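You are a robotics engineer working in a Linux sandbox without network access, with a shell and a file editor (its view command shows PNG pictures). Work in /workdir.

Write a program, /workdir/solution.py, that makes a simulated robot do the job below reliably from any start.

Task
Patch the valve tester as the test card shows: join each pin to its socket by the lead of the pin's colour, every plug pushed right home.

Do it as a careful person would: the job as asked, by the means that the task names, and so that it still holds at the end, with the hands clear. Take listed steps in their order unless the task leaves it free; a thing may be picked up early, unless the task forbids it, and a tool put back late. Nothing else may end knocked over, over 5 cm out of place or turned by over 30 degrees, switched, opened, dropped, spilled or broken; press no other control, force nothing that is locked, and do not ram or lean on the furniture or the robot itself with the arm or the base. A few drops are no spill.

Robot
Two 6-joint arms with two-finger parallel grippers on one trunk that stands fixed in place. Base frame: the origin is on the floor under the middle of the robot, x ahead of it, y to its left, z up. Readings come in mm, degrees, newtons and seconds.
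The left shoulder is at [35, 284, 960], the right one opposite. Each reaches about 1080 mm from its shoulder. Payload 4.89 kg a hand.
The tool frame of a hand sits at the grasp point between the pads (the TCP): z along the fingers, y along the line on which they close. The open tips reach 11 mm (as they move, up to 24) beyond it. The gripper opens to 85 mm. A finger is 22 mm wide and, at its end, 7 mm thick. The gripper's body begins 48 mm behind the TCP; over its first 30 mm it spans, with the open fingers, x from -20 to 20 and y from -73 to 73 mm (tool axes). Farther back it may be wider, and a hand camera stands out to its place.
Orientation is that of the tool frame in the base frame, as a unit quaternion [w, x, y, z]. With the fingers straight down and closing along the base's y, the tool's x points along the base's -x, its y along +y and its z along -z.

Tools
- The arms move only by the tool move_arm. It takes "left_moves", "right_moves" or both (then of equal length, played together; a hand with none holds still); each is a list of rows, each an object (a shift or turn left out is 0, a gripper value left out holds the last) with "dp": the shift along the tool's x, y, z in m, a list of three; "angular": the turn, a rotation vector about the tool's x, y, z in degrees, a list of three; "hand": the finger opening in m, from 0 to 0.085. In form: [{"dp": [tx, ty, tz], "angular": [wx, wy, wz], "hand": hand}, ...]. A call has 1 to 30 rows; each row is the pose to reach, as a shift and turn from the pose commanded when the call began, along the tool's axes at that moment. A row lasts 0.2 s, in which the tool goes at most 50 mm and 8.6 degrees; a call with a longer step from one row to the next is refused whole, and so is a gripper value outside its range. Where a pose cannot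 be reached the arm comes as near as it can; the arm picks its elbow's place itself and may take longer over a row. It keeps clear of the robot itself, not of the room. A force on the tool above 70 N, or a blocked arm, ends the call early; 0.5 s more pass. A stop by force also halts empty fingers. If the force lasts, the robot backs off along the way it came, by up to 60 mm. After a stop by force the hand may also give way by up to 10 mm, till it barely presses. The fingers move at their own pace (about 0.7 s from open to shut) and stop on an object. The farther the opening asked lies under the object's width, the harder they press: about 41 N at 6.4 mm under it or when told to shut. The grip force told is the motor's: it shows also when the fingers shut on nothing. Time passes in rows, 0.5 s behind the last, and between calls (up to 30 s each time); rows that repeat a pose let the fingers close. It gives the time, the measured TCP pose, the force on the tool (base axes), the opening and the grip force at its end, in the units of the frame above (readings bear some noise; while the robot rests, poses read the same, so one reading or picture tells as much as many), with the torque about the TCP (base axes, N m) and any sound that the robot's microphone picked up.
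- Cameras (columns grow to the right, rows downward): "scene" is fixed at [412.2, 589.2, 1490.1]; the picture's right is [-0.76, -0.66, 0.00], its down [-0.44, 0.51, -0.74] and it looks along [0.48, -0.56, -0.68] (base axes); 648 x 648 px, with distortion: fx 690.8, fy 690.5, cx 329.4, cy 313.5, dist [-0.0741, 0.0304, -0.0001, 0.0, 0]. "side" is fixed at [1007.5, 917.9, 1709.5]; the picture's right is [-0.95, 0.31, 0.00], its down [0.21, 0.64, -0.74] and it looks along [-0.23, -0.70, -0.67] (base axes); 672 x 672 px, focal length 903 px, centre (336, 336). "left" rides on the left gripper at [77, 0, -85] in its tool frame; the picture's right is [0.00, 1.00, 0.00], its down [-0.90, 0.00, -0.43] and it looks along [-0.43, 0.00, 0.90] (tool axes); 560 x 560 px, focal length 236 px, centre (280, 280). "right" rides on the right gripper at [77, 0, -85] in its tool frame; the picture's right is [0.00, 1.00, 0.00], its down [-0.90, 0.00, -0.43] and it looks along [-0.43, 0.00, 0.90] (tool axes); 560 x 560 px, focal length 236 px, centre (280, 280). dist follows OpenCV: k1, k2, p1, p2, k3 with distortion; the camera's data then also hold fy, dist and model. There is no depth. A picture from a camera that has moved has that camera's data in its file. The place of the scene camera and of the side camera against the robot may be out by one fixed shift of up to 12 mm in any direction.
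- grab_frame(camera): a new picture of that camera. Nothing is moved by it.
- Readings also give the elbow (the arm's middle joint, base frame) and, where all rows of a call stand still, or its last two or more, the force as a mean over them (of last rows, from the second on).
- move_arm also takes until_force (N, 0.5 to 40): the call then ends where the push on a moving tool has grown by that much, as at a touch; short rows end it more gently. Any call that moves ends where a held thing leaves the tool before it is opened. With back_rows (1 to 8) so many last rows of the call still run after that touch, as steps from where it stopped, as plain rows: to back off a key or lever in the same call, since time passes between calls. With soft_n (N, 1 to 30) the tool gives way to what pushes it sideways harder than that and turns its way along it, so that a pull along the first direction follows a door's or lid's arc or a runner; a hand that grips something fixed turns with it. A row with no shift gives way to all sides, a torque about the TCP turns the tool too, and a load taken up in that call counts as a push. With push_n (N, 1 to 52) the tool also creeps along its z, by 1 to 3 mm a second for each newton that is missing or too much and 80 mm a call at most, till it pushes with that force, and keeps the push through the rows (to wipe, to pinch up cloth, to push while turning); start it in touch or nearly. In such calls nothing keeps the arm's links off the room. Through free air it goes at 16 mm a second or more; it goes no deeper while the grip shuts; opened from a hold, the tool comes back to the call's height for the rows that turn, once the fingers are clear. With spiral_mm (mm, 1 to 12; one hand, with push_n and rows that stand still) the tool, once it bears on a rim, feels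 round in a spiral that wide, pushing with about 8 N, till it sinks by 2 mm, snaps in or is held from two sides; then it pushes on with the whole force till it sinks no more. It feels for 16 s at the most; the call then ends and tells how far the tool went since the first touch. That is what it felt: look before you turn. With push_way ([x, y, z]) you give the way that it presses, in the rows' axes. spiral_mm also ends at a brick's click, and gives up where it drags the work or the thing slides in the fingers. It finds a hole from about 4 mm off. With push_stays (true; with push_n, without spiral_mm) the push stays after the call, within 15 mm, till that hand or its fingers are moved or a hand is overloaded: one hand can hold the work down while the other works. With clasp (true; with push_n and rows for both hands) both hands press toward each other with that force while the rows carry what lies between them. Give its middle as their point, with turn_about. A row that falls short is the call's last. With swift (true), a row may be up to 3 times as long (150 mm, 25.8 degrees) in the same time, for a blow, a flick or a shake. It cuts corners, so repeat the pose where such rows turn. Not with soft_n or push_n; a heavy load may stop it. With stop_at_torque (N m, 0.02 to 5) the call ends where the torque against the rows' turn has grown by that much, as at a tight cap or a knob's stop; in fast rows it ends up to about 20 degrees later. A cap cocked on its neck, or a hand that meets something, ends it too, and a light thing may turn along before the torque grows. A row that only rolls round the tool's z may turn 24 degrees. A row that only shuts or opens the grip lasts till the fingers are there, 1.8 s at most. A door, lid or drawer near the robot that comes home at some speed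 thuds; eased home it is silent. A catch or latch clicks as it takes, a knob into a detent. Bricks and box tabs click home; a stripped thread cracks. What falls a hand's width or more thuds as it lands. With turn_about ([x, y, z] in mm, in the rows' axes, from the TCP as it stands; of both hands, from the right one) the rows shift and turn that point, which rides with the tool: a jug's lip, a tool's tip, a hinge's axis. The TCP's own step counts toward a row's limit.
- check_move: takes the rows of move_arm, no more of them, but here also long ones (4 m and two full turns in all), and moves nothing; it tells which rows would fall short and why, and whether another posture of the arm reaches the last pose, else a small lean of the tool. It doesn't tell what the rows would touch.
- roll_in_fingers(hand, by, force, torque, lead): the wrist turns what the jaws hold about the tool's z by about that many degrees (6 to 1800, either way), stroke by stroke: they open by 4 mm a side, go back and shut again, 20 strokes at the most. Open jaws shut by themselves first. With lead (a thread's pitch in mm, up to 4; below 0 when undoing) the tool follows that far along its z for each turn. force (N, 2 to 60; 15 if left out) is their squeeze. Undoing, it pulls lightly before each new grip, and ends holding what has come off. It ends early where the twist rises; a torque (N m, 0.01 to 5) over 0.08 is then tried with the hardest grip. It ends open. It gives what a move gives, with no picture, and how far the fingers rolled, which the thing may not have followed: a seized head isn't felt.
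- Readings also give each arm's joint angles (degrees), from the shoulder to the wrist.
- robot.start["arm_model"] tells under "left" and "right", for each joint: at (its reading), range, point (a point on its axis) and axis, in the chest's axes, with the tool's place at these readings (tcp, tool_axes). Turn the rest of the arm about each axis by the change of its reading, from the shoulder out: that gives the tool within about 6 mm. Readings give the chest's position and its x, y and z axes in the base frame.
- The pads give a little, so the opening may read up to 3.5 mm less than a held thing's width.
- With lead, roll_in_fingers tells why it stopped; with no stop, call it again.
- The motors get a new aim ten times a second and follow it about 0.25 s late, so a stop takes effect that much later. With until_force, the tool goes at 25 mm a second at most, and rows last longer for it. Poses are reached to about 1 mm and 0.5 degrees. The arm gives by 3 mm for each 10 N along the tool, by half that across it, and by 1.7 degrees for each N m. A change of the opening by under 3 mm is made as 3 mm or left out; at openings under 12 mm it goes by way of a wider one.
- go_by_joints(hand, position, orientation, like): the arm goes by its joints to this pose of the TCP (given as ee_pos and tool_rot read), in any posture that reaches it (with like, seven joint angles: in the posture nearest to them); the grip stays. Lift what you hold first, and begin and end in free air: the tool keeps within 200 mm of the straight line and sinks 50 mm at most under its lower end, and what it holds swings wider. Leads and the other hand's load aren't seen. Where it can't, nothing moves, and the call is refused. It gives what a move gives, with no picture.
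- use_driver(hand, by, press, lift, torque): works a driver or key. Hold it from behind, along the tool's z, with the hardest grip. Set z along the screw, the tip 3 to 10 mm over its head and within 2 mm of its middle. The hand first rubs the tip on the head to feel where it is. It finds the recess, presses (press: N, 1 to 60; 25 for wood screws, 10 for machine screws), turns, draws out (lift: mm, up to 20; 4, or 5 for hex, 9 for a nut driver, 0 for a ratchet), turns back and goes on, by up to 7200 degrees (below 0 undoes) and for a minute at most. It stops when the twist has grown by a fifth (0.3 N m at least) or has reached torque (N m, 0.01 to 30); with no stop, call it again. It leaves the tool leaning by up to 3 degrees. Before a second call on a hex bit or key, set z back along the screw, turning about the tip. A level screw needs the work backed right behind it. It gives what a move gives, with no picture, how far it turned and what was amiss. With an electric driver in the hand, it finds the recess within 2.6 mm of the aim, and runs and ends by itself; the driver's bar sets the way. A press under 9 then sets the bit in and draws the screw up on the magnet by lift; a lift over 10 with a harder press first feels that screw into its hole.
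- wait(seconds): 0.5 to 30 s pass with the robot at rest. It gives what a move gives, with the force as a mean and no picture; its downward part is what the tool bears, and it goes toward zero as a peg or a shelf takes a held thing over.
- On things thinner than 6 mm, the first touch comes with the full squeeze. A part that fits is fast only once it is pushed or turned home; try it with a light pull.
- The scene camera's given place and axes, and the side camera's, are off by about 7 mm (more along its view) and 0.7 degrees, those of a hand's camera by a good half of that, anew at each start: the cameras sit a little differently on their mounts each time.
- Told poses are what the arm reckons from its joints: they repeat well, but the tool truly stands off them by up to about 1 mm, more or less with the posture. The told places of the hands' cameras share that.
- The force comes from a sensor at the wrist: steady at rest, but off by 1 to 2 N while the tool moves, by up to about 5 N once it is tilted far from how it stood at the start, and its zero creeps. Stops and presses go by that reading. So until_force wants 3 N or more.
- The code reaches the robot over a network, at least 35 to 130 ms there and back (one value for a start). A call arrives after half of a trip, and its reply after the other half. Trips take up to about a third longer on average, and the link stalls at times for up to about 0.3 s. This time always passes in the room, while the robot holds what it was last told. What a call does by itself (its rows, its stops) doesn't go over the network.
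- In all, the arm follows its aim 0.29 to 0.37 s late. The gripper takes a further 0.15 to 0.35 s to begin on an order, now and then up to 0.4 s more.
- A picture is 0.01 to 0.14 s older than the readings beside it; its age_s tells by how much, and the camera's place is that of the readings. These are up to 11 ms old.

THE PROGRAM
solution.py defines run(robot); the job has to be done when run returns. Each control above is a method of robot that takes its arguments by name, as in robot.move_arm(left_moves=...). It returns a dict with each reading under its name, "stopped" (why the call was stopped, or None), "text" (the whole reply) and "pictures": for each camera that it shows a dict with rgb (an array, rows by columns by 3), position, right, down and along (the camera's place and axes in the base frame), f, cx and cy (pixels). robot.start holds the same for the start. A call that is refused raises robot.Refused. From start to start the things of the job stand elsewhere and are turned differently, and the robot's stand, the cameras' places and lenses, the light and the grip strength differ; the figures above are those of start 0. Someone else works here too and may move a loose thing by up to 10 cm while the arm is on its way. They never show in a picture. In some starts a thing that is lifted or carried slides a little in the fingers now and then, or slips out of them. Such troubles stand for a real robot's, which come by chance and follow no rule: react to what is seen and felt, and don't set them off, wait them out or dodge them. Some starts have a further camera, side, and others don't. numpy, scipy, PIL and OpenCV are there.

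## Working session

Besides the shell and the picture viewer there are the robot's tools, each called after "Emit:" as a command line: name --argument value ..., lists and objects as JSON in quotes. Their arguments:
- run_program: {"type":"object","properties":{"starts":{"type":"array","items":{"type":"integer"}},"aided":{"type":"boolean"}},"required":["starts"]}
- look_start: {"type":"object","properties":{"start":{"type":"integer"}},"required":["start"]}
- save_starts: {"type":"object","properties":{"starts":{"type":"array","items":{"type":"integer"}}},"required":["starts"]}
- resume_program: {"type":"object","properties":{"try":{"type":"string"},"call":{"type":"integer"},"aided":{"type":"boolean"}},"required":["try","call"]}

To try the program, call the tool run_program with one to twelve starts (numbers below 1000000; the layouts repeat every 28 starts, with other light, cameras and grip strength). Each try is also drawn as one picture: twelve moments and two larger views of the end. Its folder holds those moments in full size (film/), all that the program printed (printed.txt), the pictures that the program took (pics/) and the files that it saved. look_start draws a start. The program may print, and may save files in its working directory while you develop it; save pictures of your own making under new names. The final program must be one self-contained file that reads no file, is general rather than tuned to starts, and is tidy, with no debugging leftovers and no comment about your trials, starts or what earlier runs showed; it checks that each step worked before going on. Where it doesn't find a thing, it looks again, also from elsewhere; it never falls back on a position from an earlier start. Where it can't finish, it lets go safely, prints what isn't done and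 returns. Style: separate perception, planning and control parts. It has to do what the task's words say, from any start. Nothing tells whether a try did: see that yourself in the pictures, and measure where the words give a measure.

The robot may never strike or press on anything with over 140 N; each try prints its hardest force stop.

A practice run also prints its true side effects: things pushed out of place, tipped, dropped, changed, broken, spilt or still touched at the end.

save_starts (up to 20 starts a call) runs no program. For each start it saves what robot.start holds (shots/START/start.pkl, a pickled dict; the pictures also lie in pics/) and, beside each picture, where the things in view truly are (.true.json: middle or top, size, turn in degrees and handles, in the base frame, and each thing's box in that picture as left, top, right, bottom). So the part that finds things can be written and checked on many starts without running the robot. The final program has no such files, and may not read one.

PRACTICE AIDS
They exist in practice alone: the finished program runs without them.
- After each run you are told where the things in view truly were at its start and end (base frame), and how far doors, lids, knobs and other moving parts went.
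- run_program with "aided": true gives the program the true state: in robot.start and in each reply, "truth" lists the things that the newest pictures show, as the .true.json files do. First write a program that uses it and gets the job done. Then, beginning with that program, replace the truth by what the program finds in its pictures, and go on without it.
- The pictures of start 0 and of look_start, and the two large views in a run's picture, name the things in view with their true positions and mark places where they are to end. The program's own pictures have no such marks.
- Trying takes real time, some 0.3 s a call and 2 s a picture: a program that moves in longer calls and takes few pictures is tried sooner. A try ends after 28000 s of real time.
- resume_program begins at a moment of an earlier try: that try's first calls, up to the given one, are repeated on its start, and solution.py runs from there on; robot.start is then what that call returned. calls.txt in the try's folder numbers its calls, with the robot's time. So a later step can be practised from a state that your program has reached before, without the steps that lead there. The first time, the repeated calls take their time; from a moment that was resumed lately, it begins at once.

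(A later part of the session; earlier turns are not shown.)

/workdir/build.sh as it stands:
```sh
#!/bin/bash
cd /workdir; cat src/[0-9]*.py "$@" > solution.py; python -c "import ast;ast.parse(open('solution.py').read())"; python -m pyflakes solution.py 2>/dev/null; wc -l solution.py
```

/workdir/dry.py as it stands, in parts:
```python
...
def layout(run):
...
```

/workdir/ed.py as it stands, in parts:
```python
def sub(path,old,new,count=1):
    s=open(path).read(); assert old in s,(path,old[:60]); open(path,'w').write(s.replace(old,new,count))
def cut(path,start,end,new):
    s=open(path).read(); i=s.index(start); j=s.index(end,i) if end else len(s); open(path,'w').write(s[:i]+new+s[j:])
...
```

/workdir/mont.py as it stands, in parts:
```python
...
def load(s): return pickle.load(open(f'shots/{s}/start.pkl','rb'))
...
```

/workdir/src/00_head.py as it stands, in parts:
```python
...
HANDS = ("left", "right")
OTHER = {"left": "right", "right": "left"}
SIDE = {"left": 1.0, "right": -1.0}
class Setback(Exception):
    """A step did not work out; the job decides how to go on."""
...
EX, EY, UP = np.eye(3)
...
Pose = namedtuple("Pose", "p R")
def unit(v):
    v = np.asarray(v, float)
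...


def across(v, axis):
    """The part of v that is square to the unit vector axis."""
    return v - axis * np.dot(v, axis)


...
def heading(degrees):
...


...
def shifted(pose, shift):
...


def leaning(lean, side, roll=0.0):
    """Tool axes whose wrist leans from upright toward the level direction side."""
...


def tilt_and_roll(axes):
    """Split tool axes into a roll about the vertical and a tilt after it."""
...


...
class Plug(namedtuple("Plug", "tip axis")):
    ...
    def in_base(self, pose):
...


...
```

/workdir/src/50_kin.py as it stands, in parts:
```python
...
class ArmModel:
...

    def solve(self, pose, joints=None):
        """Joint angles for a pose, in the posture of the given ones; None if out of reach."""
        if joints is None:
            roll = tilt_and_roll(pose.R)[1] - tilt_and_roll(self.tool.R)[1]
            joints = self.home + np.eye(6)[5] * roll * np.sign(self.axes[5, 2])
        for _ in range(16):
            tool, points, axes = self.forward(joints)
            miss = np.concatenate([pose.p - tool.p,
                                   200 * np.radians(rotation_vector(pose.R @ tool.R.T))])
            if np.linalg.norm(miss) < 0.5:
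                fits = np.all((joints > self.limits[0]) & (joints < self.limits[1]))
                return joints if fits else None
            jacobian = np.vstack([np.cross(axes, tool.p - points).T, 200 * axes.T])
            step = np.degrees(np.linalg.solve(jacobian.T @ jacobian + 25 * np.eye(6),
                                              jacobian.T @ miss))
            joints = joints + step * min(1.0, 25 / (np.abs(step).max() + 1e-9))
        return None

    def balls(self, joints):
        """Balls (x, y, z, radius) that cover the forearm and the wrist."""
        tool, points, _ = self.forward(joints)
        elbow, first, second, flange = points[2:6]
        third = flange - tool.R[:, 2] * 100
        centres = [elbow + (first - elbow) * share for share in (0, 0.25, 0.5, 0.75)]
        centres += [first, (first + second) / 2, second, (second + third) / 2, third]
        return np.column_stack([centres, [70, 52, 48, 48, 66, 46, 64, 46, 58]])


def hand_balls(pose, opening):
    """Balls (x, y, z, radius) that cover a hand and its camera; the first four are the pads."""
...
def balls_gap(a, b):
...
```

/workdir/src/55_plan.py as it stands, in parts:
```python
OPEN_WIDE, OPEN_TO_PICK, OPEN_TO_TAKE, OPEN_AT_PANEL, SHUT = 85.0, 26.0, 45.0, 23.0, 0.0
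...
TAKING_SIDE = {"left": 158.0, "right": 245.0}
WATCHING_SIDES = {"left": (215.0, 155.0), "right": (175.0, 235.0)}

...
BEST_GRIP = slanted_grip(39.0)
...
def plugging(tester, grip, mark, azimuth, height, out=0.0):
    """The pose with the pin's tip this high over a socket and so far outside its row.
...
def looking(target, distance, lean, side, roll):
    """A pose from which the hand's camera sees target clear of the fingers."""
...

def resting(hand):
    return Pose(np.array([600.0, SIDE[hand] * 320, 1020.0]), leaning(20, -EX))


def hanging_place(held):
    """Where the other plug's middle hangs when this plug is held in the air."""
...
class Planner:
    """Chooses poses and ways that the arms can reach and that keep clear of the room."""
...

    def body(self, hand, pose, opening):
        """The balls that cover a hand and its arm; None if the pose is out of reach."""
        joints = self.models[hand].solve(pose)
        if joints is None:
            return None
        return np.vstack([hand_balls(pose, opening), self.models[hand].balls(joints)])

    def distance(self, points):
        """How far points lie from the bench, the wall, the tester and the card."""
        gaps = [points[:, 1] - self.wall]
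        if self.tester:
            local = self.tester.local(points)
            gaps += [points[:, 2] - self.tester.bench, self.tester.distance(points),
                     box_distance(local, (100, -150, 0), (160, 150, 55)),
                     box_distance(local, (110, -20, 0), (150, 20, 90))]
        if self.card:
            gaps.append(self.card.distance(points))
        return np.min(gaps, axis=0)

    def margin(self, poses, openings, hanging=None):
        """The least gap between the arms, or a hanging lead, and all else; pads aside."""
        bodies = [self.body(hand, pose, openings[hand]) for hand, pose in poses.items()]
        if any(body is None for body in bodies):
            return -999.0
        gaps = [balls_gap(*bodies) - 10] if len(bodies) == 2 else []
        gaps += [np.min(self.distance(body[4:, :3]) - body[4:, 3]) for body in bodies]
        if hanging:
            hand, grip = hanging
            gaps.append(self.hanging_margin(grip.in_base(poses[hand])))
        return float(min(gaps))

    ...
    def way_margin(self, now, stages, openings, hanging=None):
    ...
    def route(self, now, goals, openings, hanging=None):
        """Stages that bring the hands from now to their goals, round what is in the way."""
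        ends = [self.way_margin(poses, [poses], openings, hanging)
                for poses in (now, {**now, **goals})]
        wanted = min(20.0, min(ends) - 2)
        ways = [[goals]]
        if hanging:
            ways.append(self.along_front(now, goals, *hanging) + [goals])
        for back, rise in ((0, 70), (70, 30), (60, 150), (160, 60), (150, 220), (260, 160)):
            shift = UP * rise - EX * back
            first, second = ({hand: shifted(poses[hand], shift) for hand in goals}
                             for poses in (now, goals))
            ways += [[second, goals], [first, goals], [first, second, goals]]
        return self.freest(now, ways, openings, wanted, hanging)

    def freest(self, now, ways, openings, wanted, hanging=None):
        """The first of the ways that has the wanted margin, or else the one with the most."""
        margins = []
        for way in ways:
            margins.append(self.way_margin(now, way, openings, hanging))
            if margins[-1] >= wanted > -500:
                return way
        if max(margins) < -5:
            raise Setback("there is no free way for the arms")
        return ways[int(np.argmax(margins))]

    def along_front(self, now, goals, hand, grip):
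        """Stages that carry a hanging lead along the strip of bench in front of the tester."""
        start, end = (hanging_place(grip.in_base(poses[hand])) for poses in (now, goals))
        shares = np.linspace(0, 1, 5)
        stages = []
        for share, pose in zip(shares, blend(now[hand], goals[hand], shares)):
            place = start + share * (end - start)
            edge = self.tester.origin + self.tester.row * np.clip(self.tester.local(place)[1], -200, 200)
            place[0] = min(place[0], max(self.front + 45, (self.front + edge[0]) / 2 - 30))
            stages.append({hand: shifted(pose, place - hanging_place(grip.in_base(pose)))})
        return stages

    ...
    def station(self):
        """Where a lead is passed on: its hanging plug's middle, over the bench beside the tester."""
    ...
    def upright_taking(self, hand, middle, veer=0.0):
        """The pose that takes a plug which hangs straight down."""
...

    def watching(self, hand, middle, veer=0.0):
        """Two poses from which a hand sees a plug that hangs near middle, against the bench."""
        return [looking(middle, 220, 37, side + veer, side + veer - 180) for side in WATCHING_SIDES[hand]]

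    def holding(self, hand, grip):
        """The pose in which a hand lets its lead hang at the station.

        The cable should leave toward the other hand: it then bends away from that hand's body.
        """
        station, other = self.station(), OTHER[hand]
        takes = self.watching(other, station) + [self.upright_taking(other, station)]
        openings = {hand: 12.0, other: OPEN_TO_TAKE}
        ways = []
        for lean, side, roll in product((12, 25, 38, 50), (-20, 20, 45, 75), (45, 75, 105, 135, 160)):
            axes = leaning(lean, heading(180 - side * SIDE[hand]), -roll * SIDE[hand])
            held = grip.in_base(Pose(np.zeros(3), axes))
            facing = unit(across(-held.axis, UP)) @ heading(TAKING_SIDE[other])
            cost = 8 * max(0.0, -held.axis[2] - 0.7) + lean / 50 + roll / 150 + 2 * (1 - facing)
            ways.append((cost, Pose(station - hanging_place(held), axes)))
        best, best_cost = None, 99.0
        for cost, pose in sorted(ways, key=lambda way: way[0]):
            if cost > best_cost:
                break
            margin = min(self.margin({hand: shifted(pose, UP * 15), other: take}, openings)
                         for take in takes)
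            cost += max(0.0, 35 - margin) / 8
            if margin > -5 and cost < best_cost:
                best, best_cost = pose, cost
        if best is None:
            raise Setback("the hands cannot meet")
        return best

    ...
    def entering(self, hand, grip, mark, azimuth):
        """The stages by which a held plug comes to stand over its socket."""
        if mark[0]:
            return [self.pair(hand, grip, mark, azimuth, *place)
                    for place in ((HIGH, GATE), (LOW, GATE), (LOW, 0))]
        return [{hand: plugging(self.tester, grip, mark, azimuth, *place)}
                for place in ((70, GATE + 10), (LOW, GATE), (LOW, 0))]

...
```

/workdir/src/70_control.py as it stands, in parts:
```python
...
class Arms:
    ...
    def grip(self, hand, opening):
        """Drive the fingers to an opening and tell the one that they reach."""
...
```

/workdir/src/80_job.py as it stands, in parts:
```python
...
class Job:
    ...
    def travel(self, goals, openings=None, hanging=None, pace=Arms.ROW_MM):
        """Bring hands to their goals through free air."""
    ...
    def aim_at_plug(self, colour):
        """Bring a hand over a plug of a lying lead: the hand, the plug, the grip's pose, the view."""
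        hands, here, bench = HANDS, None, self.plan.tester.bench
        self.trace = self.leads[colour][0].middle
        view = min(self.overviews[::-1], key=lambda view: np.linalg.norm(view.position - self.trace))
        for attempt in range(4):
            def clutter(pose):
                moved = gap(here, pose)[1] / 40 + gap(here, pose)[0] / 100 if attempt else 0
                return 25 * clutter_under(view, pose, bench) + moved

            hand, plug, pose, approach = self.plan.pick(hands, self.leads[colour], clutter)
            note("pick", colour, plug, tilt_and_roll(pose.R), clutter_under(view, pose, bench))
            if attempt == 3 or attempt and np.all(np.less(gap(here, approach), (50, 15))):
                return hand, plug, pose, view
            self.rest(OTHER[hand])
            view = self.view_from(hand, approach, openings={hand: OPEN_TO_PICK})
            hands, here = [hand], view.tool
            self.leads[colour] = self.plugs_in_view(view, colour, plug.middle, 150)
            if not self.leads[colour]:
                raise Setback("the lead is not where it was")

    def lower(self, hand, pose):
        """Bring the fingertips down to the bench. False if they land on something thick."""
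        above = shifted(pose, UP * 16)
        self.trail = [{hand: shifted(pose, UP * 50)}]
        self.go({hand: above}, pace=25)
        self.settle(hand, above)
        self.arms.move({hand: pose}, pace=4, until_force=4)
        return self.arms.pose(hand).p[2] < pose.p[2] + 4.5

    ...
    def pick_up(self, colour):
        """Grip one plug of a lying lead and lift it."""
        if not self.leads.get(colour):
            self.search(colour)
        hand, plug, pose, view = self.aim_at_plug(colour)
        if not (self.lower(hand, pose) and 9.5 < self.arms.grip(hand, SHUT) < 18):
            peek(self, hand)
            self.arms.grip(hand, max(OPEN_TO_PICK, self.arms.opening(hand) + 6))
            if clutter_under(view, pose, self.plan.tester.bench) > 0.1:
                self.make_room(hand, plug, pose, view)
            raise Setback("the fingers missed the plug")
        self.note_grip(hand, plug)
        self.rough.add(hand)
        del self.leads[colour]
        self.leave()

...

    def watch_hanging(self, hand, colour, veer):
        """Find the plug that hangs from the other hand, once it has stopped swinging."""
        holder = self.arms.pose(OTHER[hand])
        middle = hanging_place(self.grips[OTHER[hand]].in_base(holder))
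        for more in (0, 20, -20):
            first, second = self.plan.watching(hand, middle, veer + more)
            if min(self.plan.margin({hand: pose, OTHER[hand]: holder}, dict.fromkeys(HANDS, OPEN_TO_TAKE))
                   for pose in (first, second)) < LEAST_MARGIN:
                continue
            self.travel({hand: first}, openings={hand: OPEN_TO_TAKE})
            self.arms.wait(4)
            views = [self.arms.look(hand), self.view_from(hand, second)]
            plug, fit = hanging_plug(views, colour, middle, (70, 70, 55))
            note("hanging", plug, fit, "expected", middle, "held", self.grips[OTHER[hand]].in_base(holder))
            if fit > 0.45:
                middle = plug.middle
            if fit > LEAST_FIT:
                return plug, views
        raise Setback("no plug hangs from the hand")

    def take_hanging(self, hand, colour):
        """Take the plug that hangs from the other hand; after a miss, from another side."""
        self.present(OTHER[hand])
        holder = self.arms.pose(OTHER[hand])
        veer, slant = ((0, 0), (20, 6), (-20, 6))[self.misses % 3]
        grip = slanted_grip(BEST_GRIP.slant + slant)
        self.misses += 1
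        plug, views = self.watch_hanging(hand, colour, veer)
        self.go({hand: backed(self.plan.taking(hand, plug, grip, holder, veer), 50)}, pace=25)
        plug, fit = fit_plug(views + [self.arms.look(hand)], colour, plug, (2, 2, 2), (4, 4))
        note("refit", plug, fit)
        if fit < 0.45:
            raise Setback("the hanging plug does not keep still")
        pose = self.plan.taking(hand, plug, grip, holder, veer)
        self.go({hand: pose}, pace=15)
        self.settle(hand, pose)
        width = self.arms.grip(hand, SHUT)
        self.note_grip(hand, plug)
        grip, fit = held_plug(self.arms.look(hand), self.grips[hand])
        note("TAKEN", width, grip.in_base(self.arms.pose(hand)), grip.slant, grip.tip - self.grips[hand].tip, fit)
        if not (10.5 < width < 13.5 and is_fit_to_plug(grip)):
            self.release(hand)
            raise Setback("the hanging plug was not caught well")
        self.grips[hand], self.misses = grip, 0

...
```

```bash
cd /workdir && cat dry.py dev_hooks.py e4.py ed.py dev.py show.py crop.py
```

```text
import dev,sys,random,re,glob,pickle,time,traceback
from dev import *
G=dev.__dict__
LOG=[]
G['note']=lambda *a: None; G['peek']=lambda *a: None; G['dump']=lambda *a: None
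def layout(run):
    L=open(run+'/log.txt').read(); o,y,m,_=pickle.load(open(run+'/survey.pkl','rb'))
    r=re.search(r'room \[([^\]]*)\] \S+ (\S+) (\S+)',L); card=Card([float(x) for x in r.group(1).split()],0)
    line=[l for l in L.split('\n') if l.startswith('leads')][0]; leads={}
    for c in PIN_ROW:
        k=re.search(c+r': \[\[\S+, \[([^\]]*)\], \S+\], \[\S+, \[([^\]]*)\]',line)
        if k:
            a,b=(np.array([float(x) for x in k.group(i).split()]) for i in (1,2)); ax=unit(np.cross(UP,b-a)); ax*=np.sign(ax[1]*(o[1]-a[1]))
            leads[c]=[Plug(p+ax*BARREL_MIDDLE,ax) for p in (a,b)]
    return Tester(o,y),card,float(r.group(2)),float(r.group(3)),leads
class Robot:
    def __init__(s,start): s.start=start
def dry(run,start,pf,seed):
    rnd=random.Random(seed); st=pickle.load(open(f'shots/{start%28}/start.pkl','rb'))
    job=Job(Robot(st)); A=job.arms; P=job.plan; P.tester,P.card,P.front,P.wall,leads=layout(run); job.leads=dict(leads)
    S={'pose':{h:resting(h) for h in HANDS},'open':{h:85. for h in HANDS},'snap':False,'c':None}; worst={}; A.reading={'stopped':None,'text':''}
    A.pose=lambda h:S['pose'][h]; A.opening=lambda h:S['open'][h]; A.wait=lambda t:None; A.heard=lambda x:S['snap']
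    class Vw: name=''
    def look(h): v=Vw(); v.tool=S['pose'][h]; v.position=v.tool.p; return v
    A.look=look; job.overviews=[look('left')]
    def send(paths,openings=None,**o):
        f=sys._getframe(1)
        while f.f_code.co_name in ('move','go','travel','view_from','grip','creep','enter','feel','swing','<lambda>','settle'): f=f.f_back
        for i in range(len(next(iter(paths.values())))):
            for h in paths: S['pose'][h]=paths[h][i]
            if i%2==0:
                m=P.margin(S['pose'],S['open'])
                k=f.f_code.co_name
                if m<worst.get(k,(99,))[0]: worst[k]=(round(m),S['c'])
        for h,w in (openings or {}).items(): S['open'][h]=w if w>1 else (12. if f.f_code.co_name!='make_room' else 0.)
        if f.f_code.co_name in('present','plug_first','plug_second','let_hang') and job.grips and rnd.random()<pf/4: S['open'][rnd.choice(list(job.grips))]=0.
        return True
    A.send=send
    def sink(h,T,depth,force):
        k=sys._getframe(1).f_code.co_name; d={'feel_panel':0,'find_hole':6,'push_home':17.5}[k]; S['snap']=k=='push_home'
        A.feel(h,-T.normal*(d-job.depth(h,T)),force); return d
    job.sink=sink
    G['follow_tester']=lambda v,t,m,r:(t,9); G['clutter_under']=lambda *a:0.2*(rnd.random()<pf); G['crowded_side']=lambda v,p:np.cross(UP,p.axis)
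    job.plugs_in_view=lambda v,c,m,r:leads[c]
    def hang(views,c,middle,reach):
        ax=unit(-UP+np.array([rnd.gauss(0.15,.15),rnd.gauss(0,.15),0])); return Plug(middle+[rnd.gauss(5,8),rnd.gauss(0,8),rnd.gauss(0,4)]+ax*BARREL_MIDDLE,ax),0.8
    G['hanging_plug']=hang; G['fit_plug']=lambda v,c,p,a,b:(p,0.8)
    G['held_plug']=lambda v,g,t=None:((slanted_grip(rnd.choice([20,47,52,70])) if rnd.random()<pf else slanted_grip(g.slant+rnd.gauss(0,2))) if t else g,0.8)
    out=[]; G['print']=lambda s:out.append(s)
    t=time.time()
    for c in patching_order(job.targets,set()):
        S['c']=c
        try: job.patch(c)
        except Exception as e: out.append('FAILED '+c+' '+traceback.format_exc()[-400:]); break
    from collections import Counter
    print(run[-10:],'%.0fs'%(time.time()-t),{k:v for k,v in worst.items() if v[0]<8},dict(Counter(o.split(': ',1)[-1] if not o.startswith('FAIL') else o for o in out)))
if __name__=='__main__':
    for run in sys.argv[2:]: dry(run,int(run.split('start')[1]),float(sys.argv[1]),1)
# ---------------------------------------------------------------- development hooks
import pickle as _pk, time as _tm, sys as _sys, traceback as _tb, re as _re
np.set_printoptions(precision=1, suppress=True, linewidth=250)
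_N=[0,0]; _T0=_tm.time(); TAG=['']; PEEK=[True]
def _fmt(x):
    if isinstance(x,Plug): return 'Plug(mid %s ax %s)'%(x.middle,np.array2string(x.axis,precision=2))
    if isinstance(x,(float,np.floating)): return '%.2f'%x
    if isinstance(x,dict): return '{'+', '.join('%s: %s'%(k,_fmt(v)) for k,v in x.items())+'}'
    if isinstance(x,(list,tuple)): return '['+', '.join(_fmt(v) for v in x)+']'
    return str(x)
def note(*a):
    with open('log.txt','a') as f: f.write(' '.join(_fmt(x) for x in a)+'\n')
def dump(name,x): _pk.dump(x,open(name+'.pkl','wb'))
def _caller(skip=()):
    f=_sys._getframe(2)
    while f.f_code.co_name.startswith(('<','_')) or f.f_code.co_name in skip: f=f.f_back
    return f.f_code.co_name
_look=Arms.look
def _look2(self,hand):
    r=self.robot.grab_frame(camera=hand); v=View(hand,r['pictures'][hand],self.pose(hand),self.opening(hand),self.mounts[hand],self.palettes[hand]); _N[0]+=1; _N[1]+=1
    tr=[(t['centre'],t['yaw'],t['tilt']) for t in r.get('truth') or [] if t['name']==TAG[0][1:]+' test plug']
    d=dict(v.picture); d['rgb']=cv2.imencode('.png',v.picture['rgb'][:,:,::-1])[1]
    d.update(truth=tr,hand=hand,tool=tuple(v.tool),opening=v.opening,mount=self.mounts[hand],other=tuple(self.pose(OTHER[hand])),other_opening=self.opening(OTHER[hand]),time=self.reading['time'],palette=self.palettes[hand] and self.palettes[hand].__dict__,grips={h:tuple(g) for h,g in getattr(self,'_grips',{}).items()})
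    name=f"s{_N[0]:03d}_{hand}_{_caller(('view_from','peek'))}{TAG[0]}"
    _pk.dump(d,open(name+'.pkl','wb')); note(f'   [{_N[1]}] snap',name); v.name=name
    return v
Arms.look=_look2
def peek(job,*cams):
    if not PEEK[0]: return
    job.arms._grips=job.grips
    for c in cams:
        if c in HANDS: job.arms.look(c)
        else:
            r=job.arms.robot.grab_frame(camera=c); _N[0]+=1; _N[1]+=1
            name=f"s{_N[0]:03d}_{c}_{_caller(('peek',))}{TAG[0]}.jpg"; cv2.imwrite(name,r['pictures'][c]['rgb'][:,:,::-1]); note(f'   [{_N[1]}] snap',name)
            if r.get('truth'): note('   truth',[(t['centre'],t['yaw'],t['tilt']) for t in r['truth'] if t['name']==TAG[0][1:]+' test plug'])
_send=Arms.send
def _send2(self,paths,openings=None,**o):
    ok=_send(self,paths,openings,**o); _N[1]+=1; r=self.reading
    s=f"   [{_N[1]}] {_caller(('move','go','creep','enter','travel','view_from','grip','press','feel'))} t={r['time']} real={_tm.time()-_T0:.0f} n={len(next(iter(paths.values())))} {({k:v for k,v in o.items() if k!='push_way'}) or ''}"
    for h in paths: s+=f" {h[0].upper()} {self.pose(h).p} e={gap(self.pose(h),paths[h][-1])[0]:.1f}/{gap(self.pose(h),paths[h][-1])[1]:.1f} F={self.force(h)} o={self.opening(h)}"
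    extra=[l[:150] for l in r['text'].split('\n') if ':' in l and not l.startswith(('left_','right_','time','chest','left joints','right joints','stopped'))]
    note(s,('STOP '+r['stopped'][:130]) if r['stopped'] else '',extra or '')
    for h in paths:
        if ok and not o.get('push_n') and gap(self.pose(h),paths[h][-1])[0]>8:
            a=self.pose(h); b=paths[h][-1]; _N[1]+=1
            note('SHORT',r['text'][:0],r[h+'_joint angles'],self.robot.check_move(**{h+'_moves':[{'dp':(a.R.T@(b.p-a.p)/1000).tolist(),'angular':rotation_vector(a.R.T@b.R).tolist()}]})['text'][:400])
    return ok
Arms.send=_send2
_wait=Arms.wait
def _wait2(self,s):
    _wait(self,s); _N[1]+=1
Arms.wait=_wait2
_patch=Job.patch
def _patch2(self,c):
    TAG[0]='_'+c; self.arms._grips=self.grips; note('=====',c); return _patch(self,c)
Job.patch=_patch2
def run(robot):
    job=Job(robot)
    try:
        job.survey()
        order=patching_order(job.targets,job.covered); note('order',order)
        for c in order:
            job.patch(c)
        for h in HANDS: job.rest(h)
        TAG[0]='_end'
        T=job.plan.tester
        for h in HANDS:
            for place in ((260,20,180,0),(260,45,180-35*SIDE[h],-30*SIDE[h])):
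                pose=looking(T.origin+T.uphill*25+T.normal*30,*place)
                try: job.view_from(h,pose)
                except Setback: pass
            job.rest(h)
        print('all done')
    except Exception as e:
        note(_tb.format_exc()); print('failed',TAG,repr(e)[:200]); peek(job,'scene','left','right')
def sub(path,old,new,count=1):
    s=open(path).read(); assert old in s,(path,old[:60]); open(path,'w').write(s.replace(old,new,count))
def cut(path,start,end,new):
    s=open(path).read(); i=s.index(start); j=s.index(end,i) if end else len(s); open(path,'w').write(s[:i]+new+s[j:])
J='src/80_job.py'; C='src/70_control.py'; P='src/55_plan.py'; H='src/00_head.py'; G='src/30_plugs.py'; R='src/35_room.py'; N='src/20_panel.py'; K='src/50_kin.py'
import glob,pickle,time,os,sys,json,re
exec(''.join(open(f).read() for f in sorted(glob.glob('/workdir/src/[0-9]*.py'))))
np.set_printoptions(precision=1, suppress=True, linewidth=200)
def V(f,mount=None,pal=None):
    if not os.path.exists(f): f=sorted(glob.glob(f))[0]
    d=pickle.load(open(f,'rb')); d['rgb']=cv2.imdecode(d['rgb'],1)[:,:,::-1]
    if pal is None and d.get('palette'):
        P=Palette.__new__(Palette); P.__dict__.update(d['palette']); pal={d['hand']:P}
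    v=View(d['hand'],d,Pose(*d['tool']),d['opening'],d['mount'] if mount is None else mount[d['hand']],pal and pal[d['hand']]); v.name=os.path.basename(f)[:-4]; v.d=d; return v
def bgr(a): return np.ascontiguousarray(np.clip(a,0,255).astype(np.uint8)[:,:,::-1])
def tile(ims,cols,out):
    h=max(i.shape[0] for i in ims); w=max(i.shape[1] for i in ims)
    ims=[cv2.copyMakeBorder(i if i.ndim==3 else cv2.cvtColor(i,cv2.COLOR_GRAY2BGR),0,h-i.shape[0],0,w-i.shape[1],0) for i in ims]
    while len(ims)%cols: ims.append(ims[0]*0)
    cv2.imwrite(out,np.vstack([np.hstack(ims[i:i+cols]) for i in range(0,len(ims),cols)]))
def calib(run):
    o,y,m=pickle.load(open(run+'/calib.pkl','rb'))[:3]; return Tester(o,y),m
def draw(im,v,plug,col=(0,255,255),k=1,off=(0,0)):
    side=unit(np.cross(plug.axis,plug.middle-v.position))
    pts=[plug.at(s)+side*t for s,t in [(0,0),(17.5,0),(17.5,6),(47.5,6),(47.5,-6),(17.5,-6),(17.5,0)]]
    cv2.polylines(im,[np.round(((v.project(np.array(pts))-off+0.5)*k-0.5)*16).astype(np.int32)],False,col,1,cv2.LINE_AA,4)
def truth(s):
    out={}
    for f in glob.glob(f'/workdir/shots/{s%28}/pics/*.true.json'):
        for t in json.load(open(f))['things']:
            if t['name'].endswith('plug'): out[tuple(t['centre'])]=t
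    return list(out.values())
from dev import *
out,cols,size=sys.argv[1],int(sys.argv[2]),int(sys.argv[3]); ims=[]
for f in sys.argv[4:]:
    im=bgr(V(f).rgb) if f.endswith('pkl') else cv2.imread(f)
    im=cv2.resize(im,(size,size),interpolation=cv2.INTER_CUBIC if size>im.shape[0] else cv2.INTER_AREA)
    cv2.putText(im,f.split('start')[-1][:-4],(4,14),0,0.45,(255,255,255),1); ims.append(im)
tile(ims,cols,out)
from dev import *
# crop.py out cols x0 y0 x1 y1 k files...
out,cols=sys.argv[1],int(sys.argv[2]); x0,y0,x1,y1,k=map(int,sys.argv[3:8]); ims=[]
for f in sys.argv[8:]:
    im=bgr(V(f).rgb) if f.endswith('pkl') else cv2.imread(f)
    im=cv2.resize(im[y0:y1,x0:x1],None,fx=k,fy=k,interpolation=cv2.INTER_CUBIC)
    im=(255*(im/255.)**0.75).astype(np.uint8)
    cv2.putText(im,f.split('start')[-1][:-4].replace('take_hanging','th').replace('plug_in','pi'),(2,12),0,0.4,(255,255,255),1); ims.append(im)
tile(ims,cols,out)
```

```bash
cd /workdir && ls runs | tr '\n' ' ' && cat > t25.py <<'E'
from dry import *
for run in sys.argv[1:]:
    start=int(run.split('start')[1]); st=pickle.load(open(f'shots/{start%28}/start.pkl','rb'))
    P=Planner(st); P.tester,P.card,P.front,P.wall,leads=layout(run)
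    s=P.station(); print(run,'tester',P.tester.origin,round(P.tester.yaw),'station',s,P.front)
    for hand in HANDS:
        print('  ',hand,[round(P.margin({hand:p},{hand:45.})) for p in P.watching(hand,s)+[P.upright_taking(hand,s)]],
           {side:round(P.margin({hand:looking(s,220,37,side,side-180)},{hand:45.})) for side in range(135,275,10)})
E
python t25.py runs/013_start*
```

```text
003_start0 004_start0 005_start0 005_start15 005_start19 005_start21 005_start25 005_start3 005_start5 005_start9 006_start0 006_start19 006_start25 006_start5 007_start1 007_start19 007_start2 007_start25 007_start4 007_start5 007_start6 007_start7 008_start6 009_start6 010_start6 011_start6 012_start6 013_start10 013_start19 013_start2 013_start25 013_start4 013_start5 013_start6 013_start8 014_start8 runs/013_start10 tester [ 760.  -183.6  782.7] 0 station [709.  133.4 832.2] 604.0
   left [167, 178, 99] {135: 176, 145: 177, 155: 178, 165: 178, 175: 176, 185: 176, 195: 173, 205: 171, 215: 167, 225: 163, 235: 159, 245: 155, 255: 151, 265: 146}
   right [176, 159, 86] {135: 176, 145: 177, 155: 178, 165: 178, 175: 176, 185: 176, 195: 173, 205: 171, 215: 167, 225: 163, 235: 159, 245: 155, 255: 151, 265: 146}
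runs/013_start19 tester [828.  -69.6 782.7] -6 station [786.2 246.4 832.2] 652.0
   left [174, 182, 99] {135: 186, 145: 187, 155: 182, 165: 184, 175: 186, 185: 184, 195: 181, 205: 178, 215: 174, 225: 170, 235: 166, 245: 161, 255: 157, 265: 153}
   right [186, 166, 93] {135: -999, 145: -999, 155: -999, 165: 184, 175: 186, 185: 184, 195: 181, 205: 178, 215: 174, 225: 170, 235: 166, 245: 161, 255: 157, 265: 153}
runs/013_start2 tester [ 798.7 -131.8  783.2] 9 station [757.  183.  832.7] 652.0
   left [150, 158, 99] {135: 178, 145: 167, 155: 158, 165: 158, 175: 158, 185: 157, 195: 156, 205: 153, 215: 150, 225: 147, 235: 143, 245: 139, 255: 135, 265: 130}
   right [158, 143, 70] {135: -999, 145: 167, 155: 158, 165: 158, 175: 158, 185: 157, 195: 156, 205: 153, 215: 150, 225: 147, 235: 143, 245: 139, 255: 135, 265: 130}
runs/013_start25 tester [821.4  -8.5 781.7] -3 station [770.  308.3 831.2] 652.0
   left [172, 185, 99] {135: 183, 145: 184, 155: 185, 165: 181, 175: 183, 185: 182, 195: 179, 205: 176, 215: 172, 225: 169, 235: 164, 245: 160, 255: 156, 265: 151}
   right [183, 164, 91] {135: -999, 145: -999, 155: -999, 165: -999, 175: 183, 185: 182, 195: 179, 205: 176, 215: 172, 225: 169, 235: 164, 245: 160, 255: 156, 265: 151}
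runs/013_start4 tester [804.5 -11.3 782.9] -1 station [748.2 305.6 832.4] 604.0
   left [172, 183, 99] {135: 181, 145: 183, 155: 183, 165: 179, 175: 181, 185: 180, 195: 178, 205: 175, 215: 172, 225: 168, 235: 164, 245: 159, 255: 155, 265: 151}
   right [181, 164, 90] {135: -999, 145: -999, 155: -999, 165: -999, 175: 181, 185: 180, 195: 178, 205: 175, 215: 172, 225: 168, 235: 164, 245: 159, 255: 155, 265: 151}
runs/013_start5 tester [ 775.7 -177.9  782.8] -2 station [721.9 139.  832.3] 604.0
   left [172, 184, 99] {135: 182, 145: 183, 155: 184, 165: 180, 175: 182, 185: 181, 195: 179, 205: 176, 215: 172, 225: 168, 235: 164, 245: 160, 255: 155, 265: 151}
   right [182, 164, 91] {135: 182, 145: 183, 155: 184, 165: 180, 175: 182, 185: 181, 195: 179, 205: 176, 215: 172, 225: 168, 235: 164, 245: 160, 255: 155, 265: 151}
runs/013_start6 tester [791.1 -72.6 781.9] 0 station [729.9 244.4 831.4] 600.0
   left [171, 182, 99] {135: 179, 145: 181, 155: 182, 165: 182, 175: 179, 185: 179, 195: 177, 205: 174, 215: 171, 225: 167, 235: 163, 245: 158, 255: 154, 265: 150}
   right [179, 163, 89] {135: -999, 145: -999, 155: 182, 165: 182, 175: 179, 185: 179, 195: 177, 205: 174, 215: 171, 225: 167, 235: 163, 245: 158, 255: 154, 265: 150}
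runs/013_start8 tester [ 743.7 -113.3  782.2] 3 station [709.  203.5 831.7] 604.0
   left [158, 168, 99] {135: 172, 145: 167, 155: 168, 165: 168, 175: 168, 185: 166, 195: 164, 205: 161, 215: 158, 225: 154, 235: 150, 245: 146, 255: 142, 265: 137}
   right [168, 150, 77] {135: -999, 145: 167, 155: 168, 165: 168, 175: 168, 185: 166, 195: 164, 205: 161, 215: 158, 225: 154, 235: 150, 245: 146, 255: 142, 265: 137}
```

```bash
cd /workdir && cat > t26.py <<'E'
from dry import *
for run in sys.argv[1:]:
    start=int(run.split('start')[1]); st=pickle.load(open(f'shots/{start%28}/start.pkl','rb'))
    P=Planner(st); P.tester,P.card,P.front,P.wall,leads=layout(run)
    s=P.station(); print(run,'station',s)
    for hand in HANDS:
        other=OTHER[hand]; grip=BEST_GRIP; rows=[]
        for lean, side, roll in product((12, 25, 38, 50), (-20, 20, 45, 75), (45, 75, 105, 135, 160)):
            axes = leaning(lean, heading(180 - side * SIDE[hand]), -roll * SIDE[hand])
            held = grip.in_base(Pose(np.zeros(3), axes))
            facing = unit(across(-held.axis, UP)) @ heading(TAKING_SIDE[other])
            cost = 8 * max(0.0, -held.axis[2] - 0.7) + lean / 50 + roll / 150 + 2 * (1 - facing)
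            pose=Pose(s - hanging_place(held)+UP*15, axes)
            own=P.margin({hand:pose},{hand:12.})
            if own<0: continue
            ms=[round(P.margin({hand:pose,other:t},{hand:12.,other:45.})) for t in P.watching(other,s)+[P.upright_taking(other,s)]+[looking(s,220,37,q,q-180) for q in ((195,205,215,255) if other=='right' else (135,175,195,235))]]
            rows.append((round(cost,1),lean,side,roll,round(own),ms))
        print(' holder',hand)
        for r in sorted(rows)[:6]: print('    ',r)
E
python t26.py runs/013_start{19,25,10}
```

```text
runs/013_start19 station [786.2 246.4 832.2]
 holder left
     (np.float64(0.9), 12, -20, 105, 254, [33, 86, 87, 56, 71, 83, 88])
     (np.float64(1.1), 25, -20, 75, 261, [-31, 76, 84, 0, 24, 50, 82])
     (np.float64(1.2), 25, -20, 105, 263, [-11, 76, 93, 13, 32, 53, 80])
     (np.float64(1.3), 12, -20, 75, 260, [12, 79, 76, 40, 52, 62, 88])
     (np.float64(1.3), 12, -20, 135, 248, [50, 86, 91, 65, 76, 85, 86])
     (np.float64(1.3), 38, -20, 75, 262, [-77, 66, 91, -39, -9, 22, 73])
 holder right
     (np.float64(1.5), 38, 20, 105, 241, [-78, 70, 85, 78, 41, -24, -65])
     (np.float64(1.7), 50, 20, 105, 244, [-115, 60, 79, 70, 30, -42, -96])
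     (np.float64(1.9), 50, 20, 135, 260, [-109, 55, 73, 65, 19, -50, -90])
     (np.float64(2.0), 50, 45, 135, 244, [-57, 72, 88, 80, 62, 13, -124])
     (np.float64(2.1), 50, -20, 45, 246, [-89, -11, 31, 38, -53, -104, -99])
     (np.float64(2.1), 50, 45, 105, 230, [-57, 68, 65, 77, 56, 15, -116])
runs/013_start25 station [770.  308.3 831.2]
 holder left
     (np.float64(0.9), 12, -20, 105, 250, [31, 86, 87, 51, 65, 81, 88])
     (np.float64(1.1), 25, -20, 75, 257, [-33, 76, 84, -6, 16, 42, 82])
     (np.float64(1.2), 25, -20, 105, 259, [-12, 76, 91, 7, 25, 45, 80])
     (np.float64(1.3), 12, -20, 75, 256, [11, 79, 76, 35, 52, 62, 88])
     (np.float64(1.3), 12, -20, 135, 245, [49, 86, 91, 61, 70, 82, 86])
     (np.float64(1.3), 38, -20, 75, 258, [-78, 66, 91, -47, -18, 14, 73])
 holder right
     (np.float64(1.7), 50, 20, 105, 242, [-110, 60, 79, 70, 34, -37, -94])
     (np.float64(2.1), 50, 45, 105, 227, [-52, 68, 65, 77, 56, 20, -114])
     (np.float64(2.2), 50, 20, 75, 229, [-103, 48, 54, 61, 31, -39, -103])
     (np.float64(2.6), 38, 20, 75, 232, [-93, 47, 62, 62, 30, -31, -74])
     (np.float64(3.2), 50, 20, 45, 224, [-98, 15, 34, 26, 2, -54, -111])
     (np.float64(3.3), 38, 45, 75, 225, [-69, 38, 41, 52, 21, 3, -100])
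runs/013_start10 station [709.  133.4 832.2]
 holder left
     (np.float64(0.9), 12, -20, 105, 242, [38, 86, 86, 66, 80, 83, 88])
     (np.float64(1.1), 25, -20, 75, 249, [-24, 76, 84, 15, 40, 60, 82])
     (np.float64(1.2), 25, -20, 105, 251, [-5, 76, 86, 25, 46, 69, 80])
     (np.float64(1.3), 12, -20, 75, 248, [19, 79, 76, 42, 52, 62, 88])
     (np.float64(1.3), 12, -20, 135, 237, [53, 86, 86, 74, 84, 85, 86])
     (np.float64(1.3), 38, -20, 75, 250, [-70, 66, 86, -23, 8, 40, 73])
 holder right
     (np.float64(1.2), 12, -20, 135, 237, [44, 84, 90, 86, 82, 59, 27])
     (np.float64(1.2), 12, 20, 135, 232, [30, 87, 83, 89, 84, 55, 23])
     (np.float64(1.3), 12, 20, 160, 232, [45, 87, 90, 87, 86, 63, 22])
     (np.float64(1.4), 12, 45, 160, 228, [46, 90, 84, 90, 88, 70, 27])
     (np.float64(1.4), 25, 20, 135, 237, [-15, 79, 93, 83, 59, 15, -14])
     (np.float64(1.4), 25, 45, 135, 228, [-8, 86, 82, 90, 80, 35, -28])
```

```bash
cd /workdir && python - <<'E'
from ed import *
cut(P,"    def watching(self","    def holding(",'''    def watching(self, hand, middle, holder):
        """Pairs of free poses from which a hand sees a plug that hangs near middle, against the bench."""
        openings = {hand: OPEN_TO_TAKE, OTHER[hand]: 12.0}
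        for veer in (0, 20, 40):
            pair = [looking(middle, 220, 37, side, side - 180)
                    for side in np.subtract(WATCHING_SIDES[hand], veer * SIDE[hand])]
            if all(self.margin({hand: pose, OTHER[hand]: holder}, openings) > 15 for pose in pair):
                yield pair

''')
sub(P,'''        takes = self.watching(other, station) + [self.upright_taking(other, station)]
        openings = {hand: 12.0, other: OPEN_TO_TAKE}
''','''        take, openings = self.upright_taking(other, station), {hand: 12.0, other: OPEN_TO_TAKE}
''')
sub(P,'''            margin = min(self.margin({hand: shifted(pose, UP * 15), other: take}, openings)
                         for take in takes)
            cost += max(0.0, 35 - margin) / 8
            if margin > -5 and cost < best_cost:
''','''            margin = self.margin({hand: shifted(pose, UP * 15), other: take}, openings)
            cost += max(0.0, 35 - margin) / 8 + 1.5 - len(pairs := list(self.watching(other, station, pose))) / 2
            if margin > 0 and pairs and cost < best_cost:
''')
sub(P,'''            margin = self.margin({hand: shifted(pose, UP * 15), other: take}, openings)
            cost += max(0.0, 35 - margin) / 8 + 1.5 - len(pairs := list(self.watching(other, station, pose))) / 2
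''','''            margin = self.margin({hand: shifted(pose, UP * 15), other: take}, openings)
            pairs = list(self.watching(other, station, pose))
            cost += max(0.0, 35 - margin) / 8 + (3 - len(pairs)) / 2
''')
sub(P,'"left": (215.0, 155.0), "right": (175.0, 235.0)','"left": (210.0, 155.0), "right": (175.0, 230.0)')
cut(J,"    def watch_hanging(","            self.travel({hand: first}",'''    def watch_hanging(self, hand, colour):
        """Find the plug that hangs from the other hand, once it has stopped swinging."""
        holder = self.arms.pose(OTHER[hand])
        middle = hanging_place(self.grips[OTHER[hand]].in_base(holder))
        for first, second in self.plan.watching(hand, middle, holder):
''')
sub(J,"self.watch_hanging(hand, colour, veer)","self.watch_hanging(hand, colour)")
s=open('dry.py').read()
s=s.replace("if m<worst.get(k,(99,))[0]: worst[k]=(round(m),S['c'])","if m<worst.get(k,(99,))[0]: worst[k]=(round(m),S['c'],why(P,S) if m<8 else '')")
s=s.replace("class Robot:","""def why(P,S):
    b={h:P.body(h,S['pose'][h],S['open'][h]) for h in HANDS}
    for h in HANDS:
        if b[h] is None: return h+' unreach'
    o=[(balls_gap(b['left'],b['right'])-10,'arms')]
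    for h in HANDS:
        d=P.distance(b[h][4:,:3])-b[h][4:,3]; i=int(d.argmin()); o.append((d[i],'%s ball %d at %s'%(h,i+4,b[h][i+4,:3].round())))
    return min(o)[1]
class Robot:""")
open('dry.py','w').write(s)
E
(python dry.py 0 runs/013_start{2,5,10,4} > /tmp/a.txt &  python dry.py 0 runs/013_start{19,25,6,8} > /tmp/b.txt; wait); cat /tmp/a.txt /tmp/b.txt
```

```text
013_start2 16s {'feel_panel': (-11, 'white', 'arms'), 'sink': (-11, 'white', 'arms'), 'find_hole': (-9, 'white', 'arms'), 'draw_back': (2, 'white', 'arms'), 'plug_second': (-9, 'white', 'arms')} {}
013_start5 13s {'leave': (-999, 'purple', 'left unreach'), 'feel_panel': (1, 'white', 'arms'), 'sink': (2, 'white', 'arms'), 'find_hole': (3, 'white', 'arms'), 'draw_back': (6, 'white', 'arms'), 'plug_second': (-1, 'white', 'arms')} {}
13_start10 14s {'leave': (-2, 'white', 'arms'), 'sink': (-2, 'white', 'arms'), 'find_hole': (-2, 'white', 'arms'), 'draw_back': (-5, 'white', 'arms'), 'plug_second': (-3, 'white', 'arms')} {'the arm would come too near the bench': 1}
013_start4 19s {} {}
13_start19 23s {} {}
13_start25 21s {} {}
013_start6 16s {} {}
013_start8 16s {} {}
```

```bash
cd /workdir && python - <<'E'
from ed import *
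sub(P,"np.array([600.0, SIDE[hand] * 320, 1020.0]), leaning(20, -EX)","np.array([540.0, SIDE[hand] * 370, 1020.0]), leaning(10, -EX)")
sub(P,'''        return [{hand: plugging(self.tester, grip, mark, azimuth, *place)}
''','''        return [{hand: plugging(self.tester, grip, mark, azimuth, *place), OTHER[hand]: resting(OTHER[hand])}
''')
E
cat > t27.py <<'E'
from dry import *
for start in range(0,28,3):
    st=pickle.load(open(f'shots/{start%28}/start.pkl','rb')); P=Planner(st); P.wall=-592
    print(start,[round(P.margin({h:resting(h)},{h:85.})) for h in HANDS],[P.models[h].solve(resting(h)) for h in HANDS], st['chest position'])
E
python t27.py
(python dry.py 0 runs/013_start{2,5,10,4} > /tmp/a.txt &  python dry.py 0 runs/013_start{19,25,6,8} > /tmp/b.txt; wait); cat /tmp/a.txt /tmp/b.txt
```

```text
0 [879, 50] [array([-11.2,  -6. , 117.2, 121. ,  88.1, -11. ]), array([-11.2,  -6. , 117.1, 121. ,  88.1, -11. ])] [0.1, -0.1, 960.2]
3 [879, 51] [array([-11.2,  -6. , 117.1, 120.9,  88.1, -11. ]), array([-11.2,  -6. , 117.1, 120.9,  88.1, -11. ])] [-0.0, 0.2, 959.9]
6 [879, 51] [array([-11.2,  -6. , 117.1, 121. ,  88.1, -11. ]), array([-11.2,  -6. , 117.1, 121. ,  88.1, -11. ])] [0.1, 0.1, 960.2]
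9 [879, 51] [array([-11.2,  -6. , 117.1, 121. ,  88.1, -11. ]), array([-11.2,  -6. , 117.1, 120.9,  88.1, -11. ])] [-0.0, 0.1, 960.0]
12 [879, 51] [array([-11.2,  -6. , 117.1, 120.9,  88.1, -11. ]), array([-11.2,  -6. , 117.1, 120.9,  88.1, -11. ])] [-0.0, 0.1, 959.9]
15 [879, 51] [array([-11.2,  -6. , 117.1, 121. ,  88.1, -11. ]), array([-11.1,  -5.9, 117.1, 121. ,  88.1, -11. ])] [-0.1, -0.1, 960.2]
18 [879, 51] [array([-11.2,  -6. , 117.1, 121. ,  88.1, -11. ]), array([-11.2,  -6. , 117.1, 120.9,  88.1, -11. ])] [0.1, 0.0, 959.9]
21 [879, 51] [array([-11.2,  -6. , 117.2, 121. ,  88.1, -11. ]), array([-11.2,  -5.9, 117.1, 121. ,  88.1, -11. ])] [0.0, -0.0, 960.1]
24 [879, 51] [array([-11.2,  -6. , 117.1, 120.9,  88.1, -11. ]), array([-11.2,  -6. , 117.1, 120.9,  88.1, -11. ])] [0.1, 0.1, 959.9]
27 [879, 51] [array([-11.2,  -6. , 117.1, 120.9,  88.1, -11. ]), array([-11.2,  -6. , 117.1, 120.9,  88.1, -11. ])] [-0.1, 0.1, 959.9]
013_start2 17s {} {}
013_start5 15s {'leave': (-999, 'purple', 'left unreach')} {}
13_start10 14s {} {}
013_start4 20s {} {}
13_start19 25s {} {}
13_start25 24s {} {}
013_start6 18s {} {}
013_start8 17s {} {}
```

```bash
cd /workdir && python - <<'E'
from ed import *
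sub(K,'''                fits = np.all((joints > self.limits[0]) & (joints < self.limits[1]))
                return joints if fits else None
''','''                return joints
''')
sub(K,'''    def solve(self, pose, joints=None):
        """Joint angles for a pose, in the posture of the given ones; None if out of reach."""
        if joints is None:
            roll = tilt_and_roll(pose.R)[1] - tilt_and_roll(self.tool.R)[1]
            joints = self.home + np.eye(6)[5] * roll * np.sign(self.axes[5, 2])
''','''    def solve(self, pose):
        """Joint angles for a pose, in the arm's posture at the start; None if out of reach."""
        roll = tilt_and_roll(pose.R)[1] - tilt_and_roll(self.tool.R)[1]
        joints = self.home + np.eye(6)[5] * roll * np.sign(self.axes[5, 2])
''')
sub(K,'''    def balls(self, joints):''','''    def strain(self, joints):
        """By how many degrees the joints overstep their limits."""
        return float(np.max([self.limits[0] - joints, joints - self.limits[1], np.zeros(6)]))

    def balls(self, joints):''')
cut(P,"    def body(self","    def distance(","")
sub(P,'''        bodies = [self.body(hand, pose, openings[hand]) for hand, pose in poses.items()]
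        if any(body is None for body in bodies):
            return -999.0
        gaps = [balls_gap(*bodies) - 10] if len(bodies) == 2 else []
        gaps += [np.min(self.distance(body[4:, :3]) - body[4:, 3]) for body in bodies]
''','''        bodies, gaps = [], []
        for hand, pose in poses.items():
            model = self.models[hand]
            joints = model.solve(pose)
            if joints is None:
                return -999.0
            body = np.vstack([hand_balls(pose, openings[hand]), model.balls(joints)])
            bodies.append(body)
            gaps.append(np.min(self.distance(body[4:, :3]) - body[4:, 3]))
            if model.strain(joints):
                gaps.append(-2 * model.strain(joints))
        if len(bodies) == 2:
            gaps.append(balls_gap(*bodies) - 10)
''')
sub(P,'''"""The least gap between the arms, or a hanging lead, and all else; pads aside."""''','''"""The least gap between the arms, or a hanging lead, and all else; pads aside.

        It is below 0 for poses that the arms cannot take.
        """''')
sub(P,'''        ends = [self.way_margin(poses, [poses], openings, hanging)
                for poses in (now, {**now, **goals})]
        wanted = min(20.0, min(ends) - 2)
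        ways = [[goals]]
''','''        ways = [[goals]]
''')
sub(P,"return self.freest(now, ways, openings, wanted, hanging)","return self.freest(now, ways, openings, 20.0, hanging)")
cut(P,"    def freest(","    def along_front(",'''    def freest(self, now, ways, openings, wanted, hanging=None):
        """The first of the ways that has the wanted margin, or else the one with the most.

        No way is asked to be freer than the place where it begins or ends.
        """
        start, end = (self.way_margin(poses, [poses], openings, hanging) - 2
                      for poses in (now, {**now, **ways[0][-1]}))
        margins = []
        for way in ways:
            margins.append(self.way_margin(now, way, openings, hanging))
            if margins[-1] >= min(wanted, start, max(end, 0)) > -500:
                return way
        if max(margins) < min(-5, max(start, -60)):
            raise Setback("there is no free way for the arms")
        return ways[int(np.argmax(margins))]

''')
sub(J,"return hand, plug, pose, view","return hand, plug, pose, approach, view")
sub(J,'"""Bring a hand over a plug of a lying lead: the hand, the plug, the grip\'s pose, the view."""','"""Bring a hand over a plug of a lying lead: (hand, plug, pose, approach, view)."""')
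sub(J,"        self.trail = [{hand: shifted(pose, UP * 50)}]\n","")
sub(J,"        hand, plug, pose, view = self.aim_at_plug(colour)\n","        hand, plug, pose, approach, view = self.aim_at_plug(colour)\n        self.trail = [{hand: approach}, {hand: shifted(pose, UP * 25)}]\n")
s=open('dry.py').read()
i=s.index("def why"); j=s.index("class Robot")
s=s[:i]+'''def why(P,S):
    js={h:P.models[h].solve(S['pose'][h]) for h in HANDS}
    for h in HANDS:
        if js[h] is None: return h+' unreach'
    b={h:np.vstack([hand_balls(S['pose'][h],S['open'][h]),P.models[h].balls(js[h])]) for h in HANDS}
    o=[(balls_gap(b['left'],b['right'])-10,'arms')]
    for h in HANDS:
        d=P.distance(b[h][4:,:3])-b[h][4:,3]; i=int(d.argmin()); o.append((d[i],'%s ball %d at %s'%(h,i+4,b[h][i+4,:3].round())))
        if P.models[h].strain(js[h]): o.append((-2*P.models[h].strain(js[h]),'%s strain %s'%(h,js[h].round())))
    return min(o)[1]
'''+s[j:]
open('dry.py','w').write(s)
E
(python dry.py 0.12 runs/013_start{2,5,10,4} > /tmp/a.txt &  python dry.py 0.12 runs/013_start{19,25,6,8} > /tmp/b.txt; wait); cat /tmp/a.txt /tmp/b.txt
```

```text
013_start2 21s {} {'the plug has shifted in the fingers': 1, 'a plug left the fingers': 3}
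013_start5 19s {'sink': (7, 'yellow', 'left ball 21 at [626. 164. 813.]'), 'draw_back': (6, 'yellow', 'left ball 21 at [626. 164. 812.]')} {'the plug has shifted in the fingers': 1, 'a plug left the fingers': 3, 'the arm would come too near the bench': 1}
13_start10 19s {'sink': (7, 'yellow', 'left ball 21 at [606. 150. 813.]'), 'draw_back': (5, 'yellow', 'left ball 21 at [607. 150. 812.]')} {'the plug has shifted in the fingers': 1, 'a plug left the fingers': 3, 'the arm would come too near the bench': 1}
013_start4 22s {} {'the plug has shifted in the fingers': 2, 'a plug left the fingers': 1, 'the arm would come too near the bench': 1}
13_start19 31s {} {'the plug has shifted in the fingers': 3, 'a plug left the fingers': 3}
13_start25 29s {} {'the plug has shifted in the fingers': 1, 'a plug left the fingers': 3, 'the arm would come too near the bench': 1}
013_start6 21s {} {'the plug has shifted in the fingers': 2, 'a plug left the fingers': 3, 'the arm would come too near the bench': 1}
013_start8 22s {} {'the plug has shifted in the fingers': 2, 'a plug left the fingers': 5}
```

```bash
cd /workdir && ./build.sh dev_hooks.py e4.py
```

```text
1989 solution.py
```

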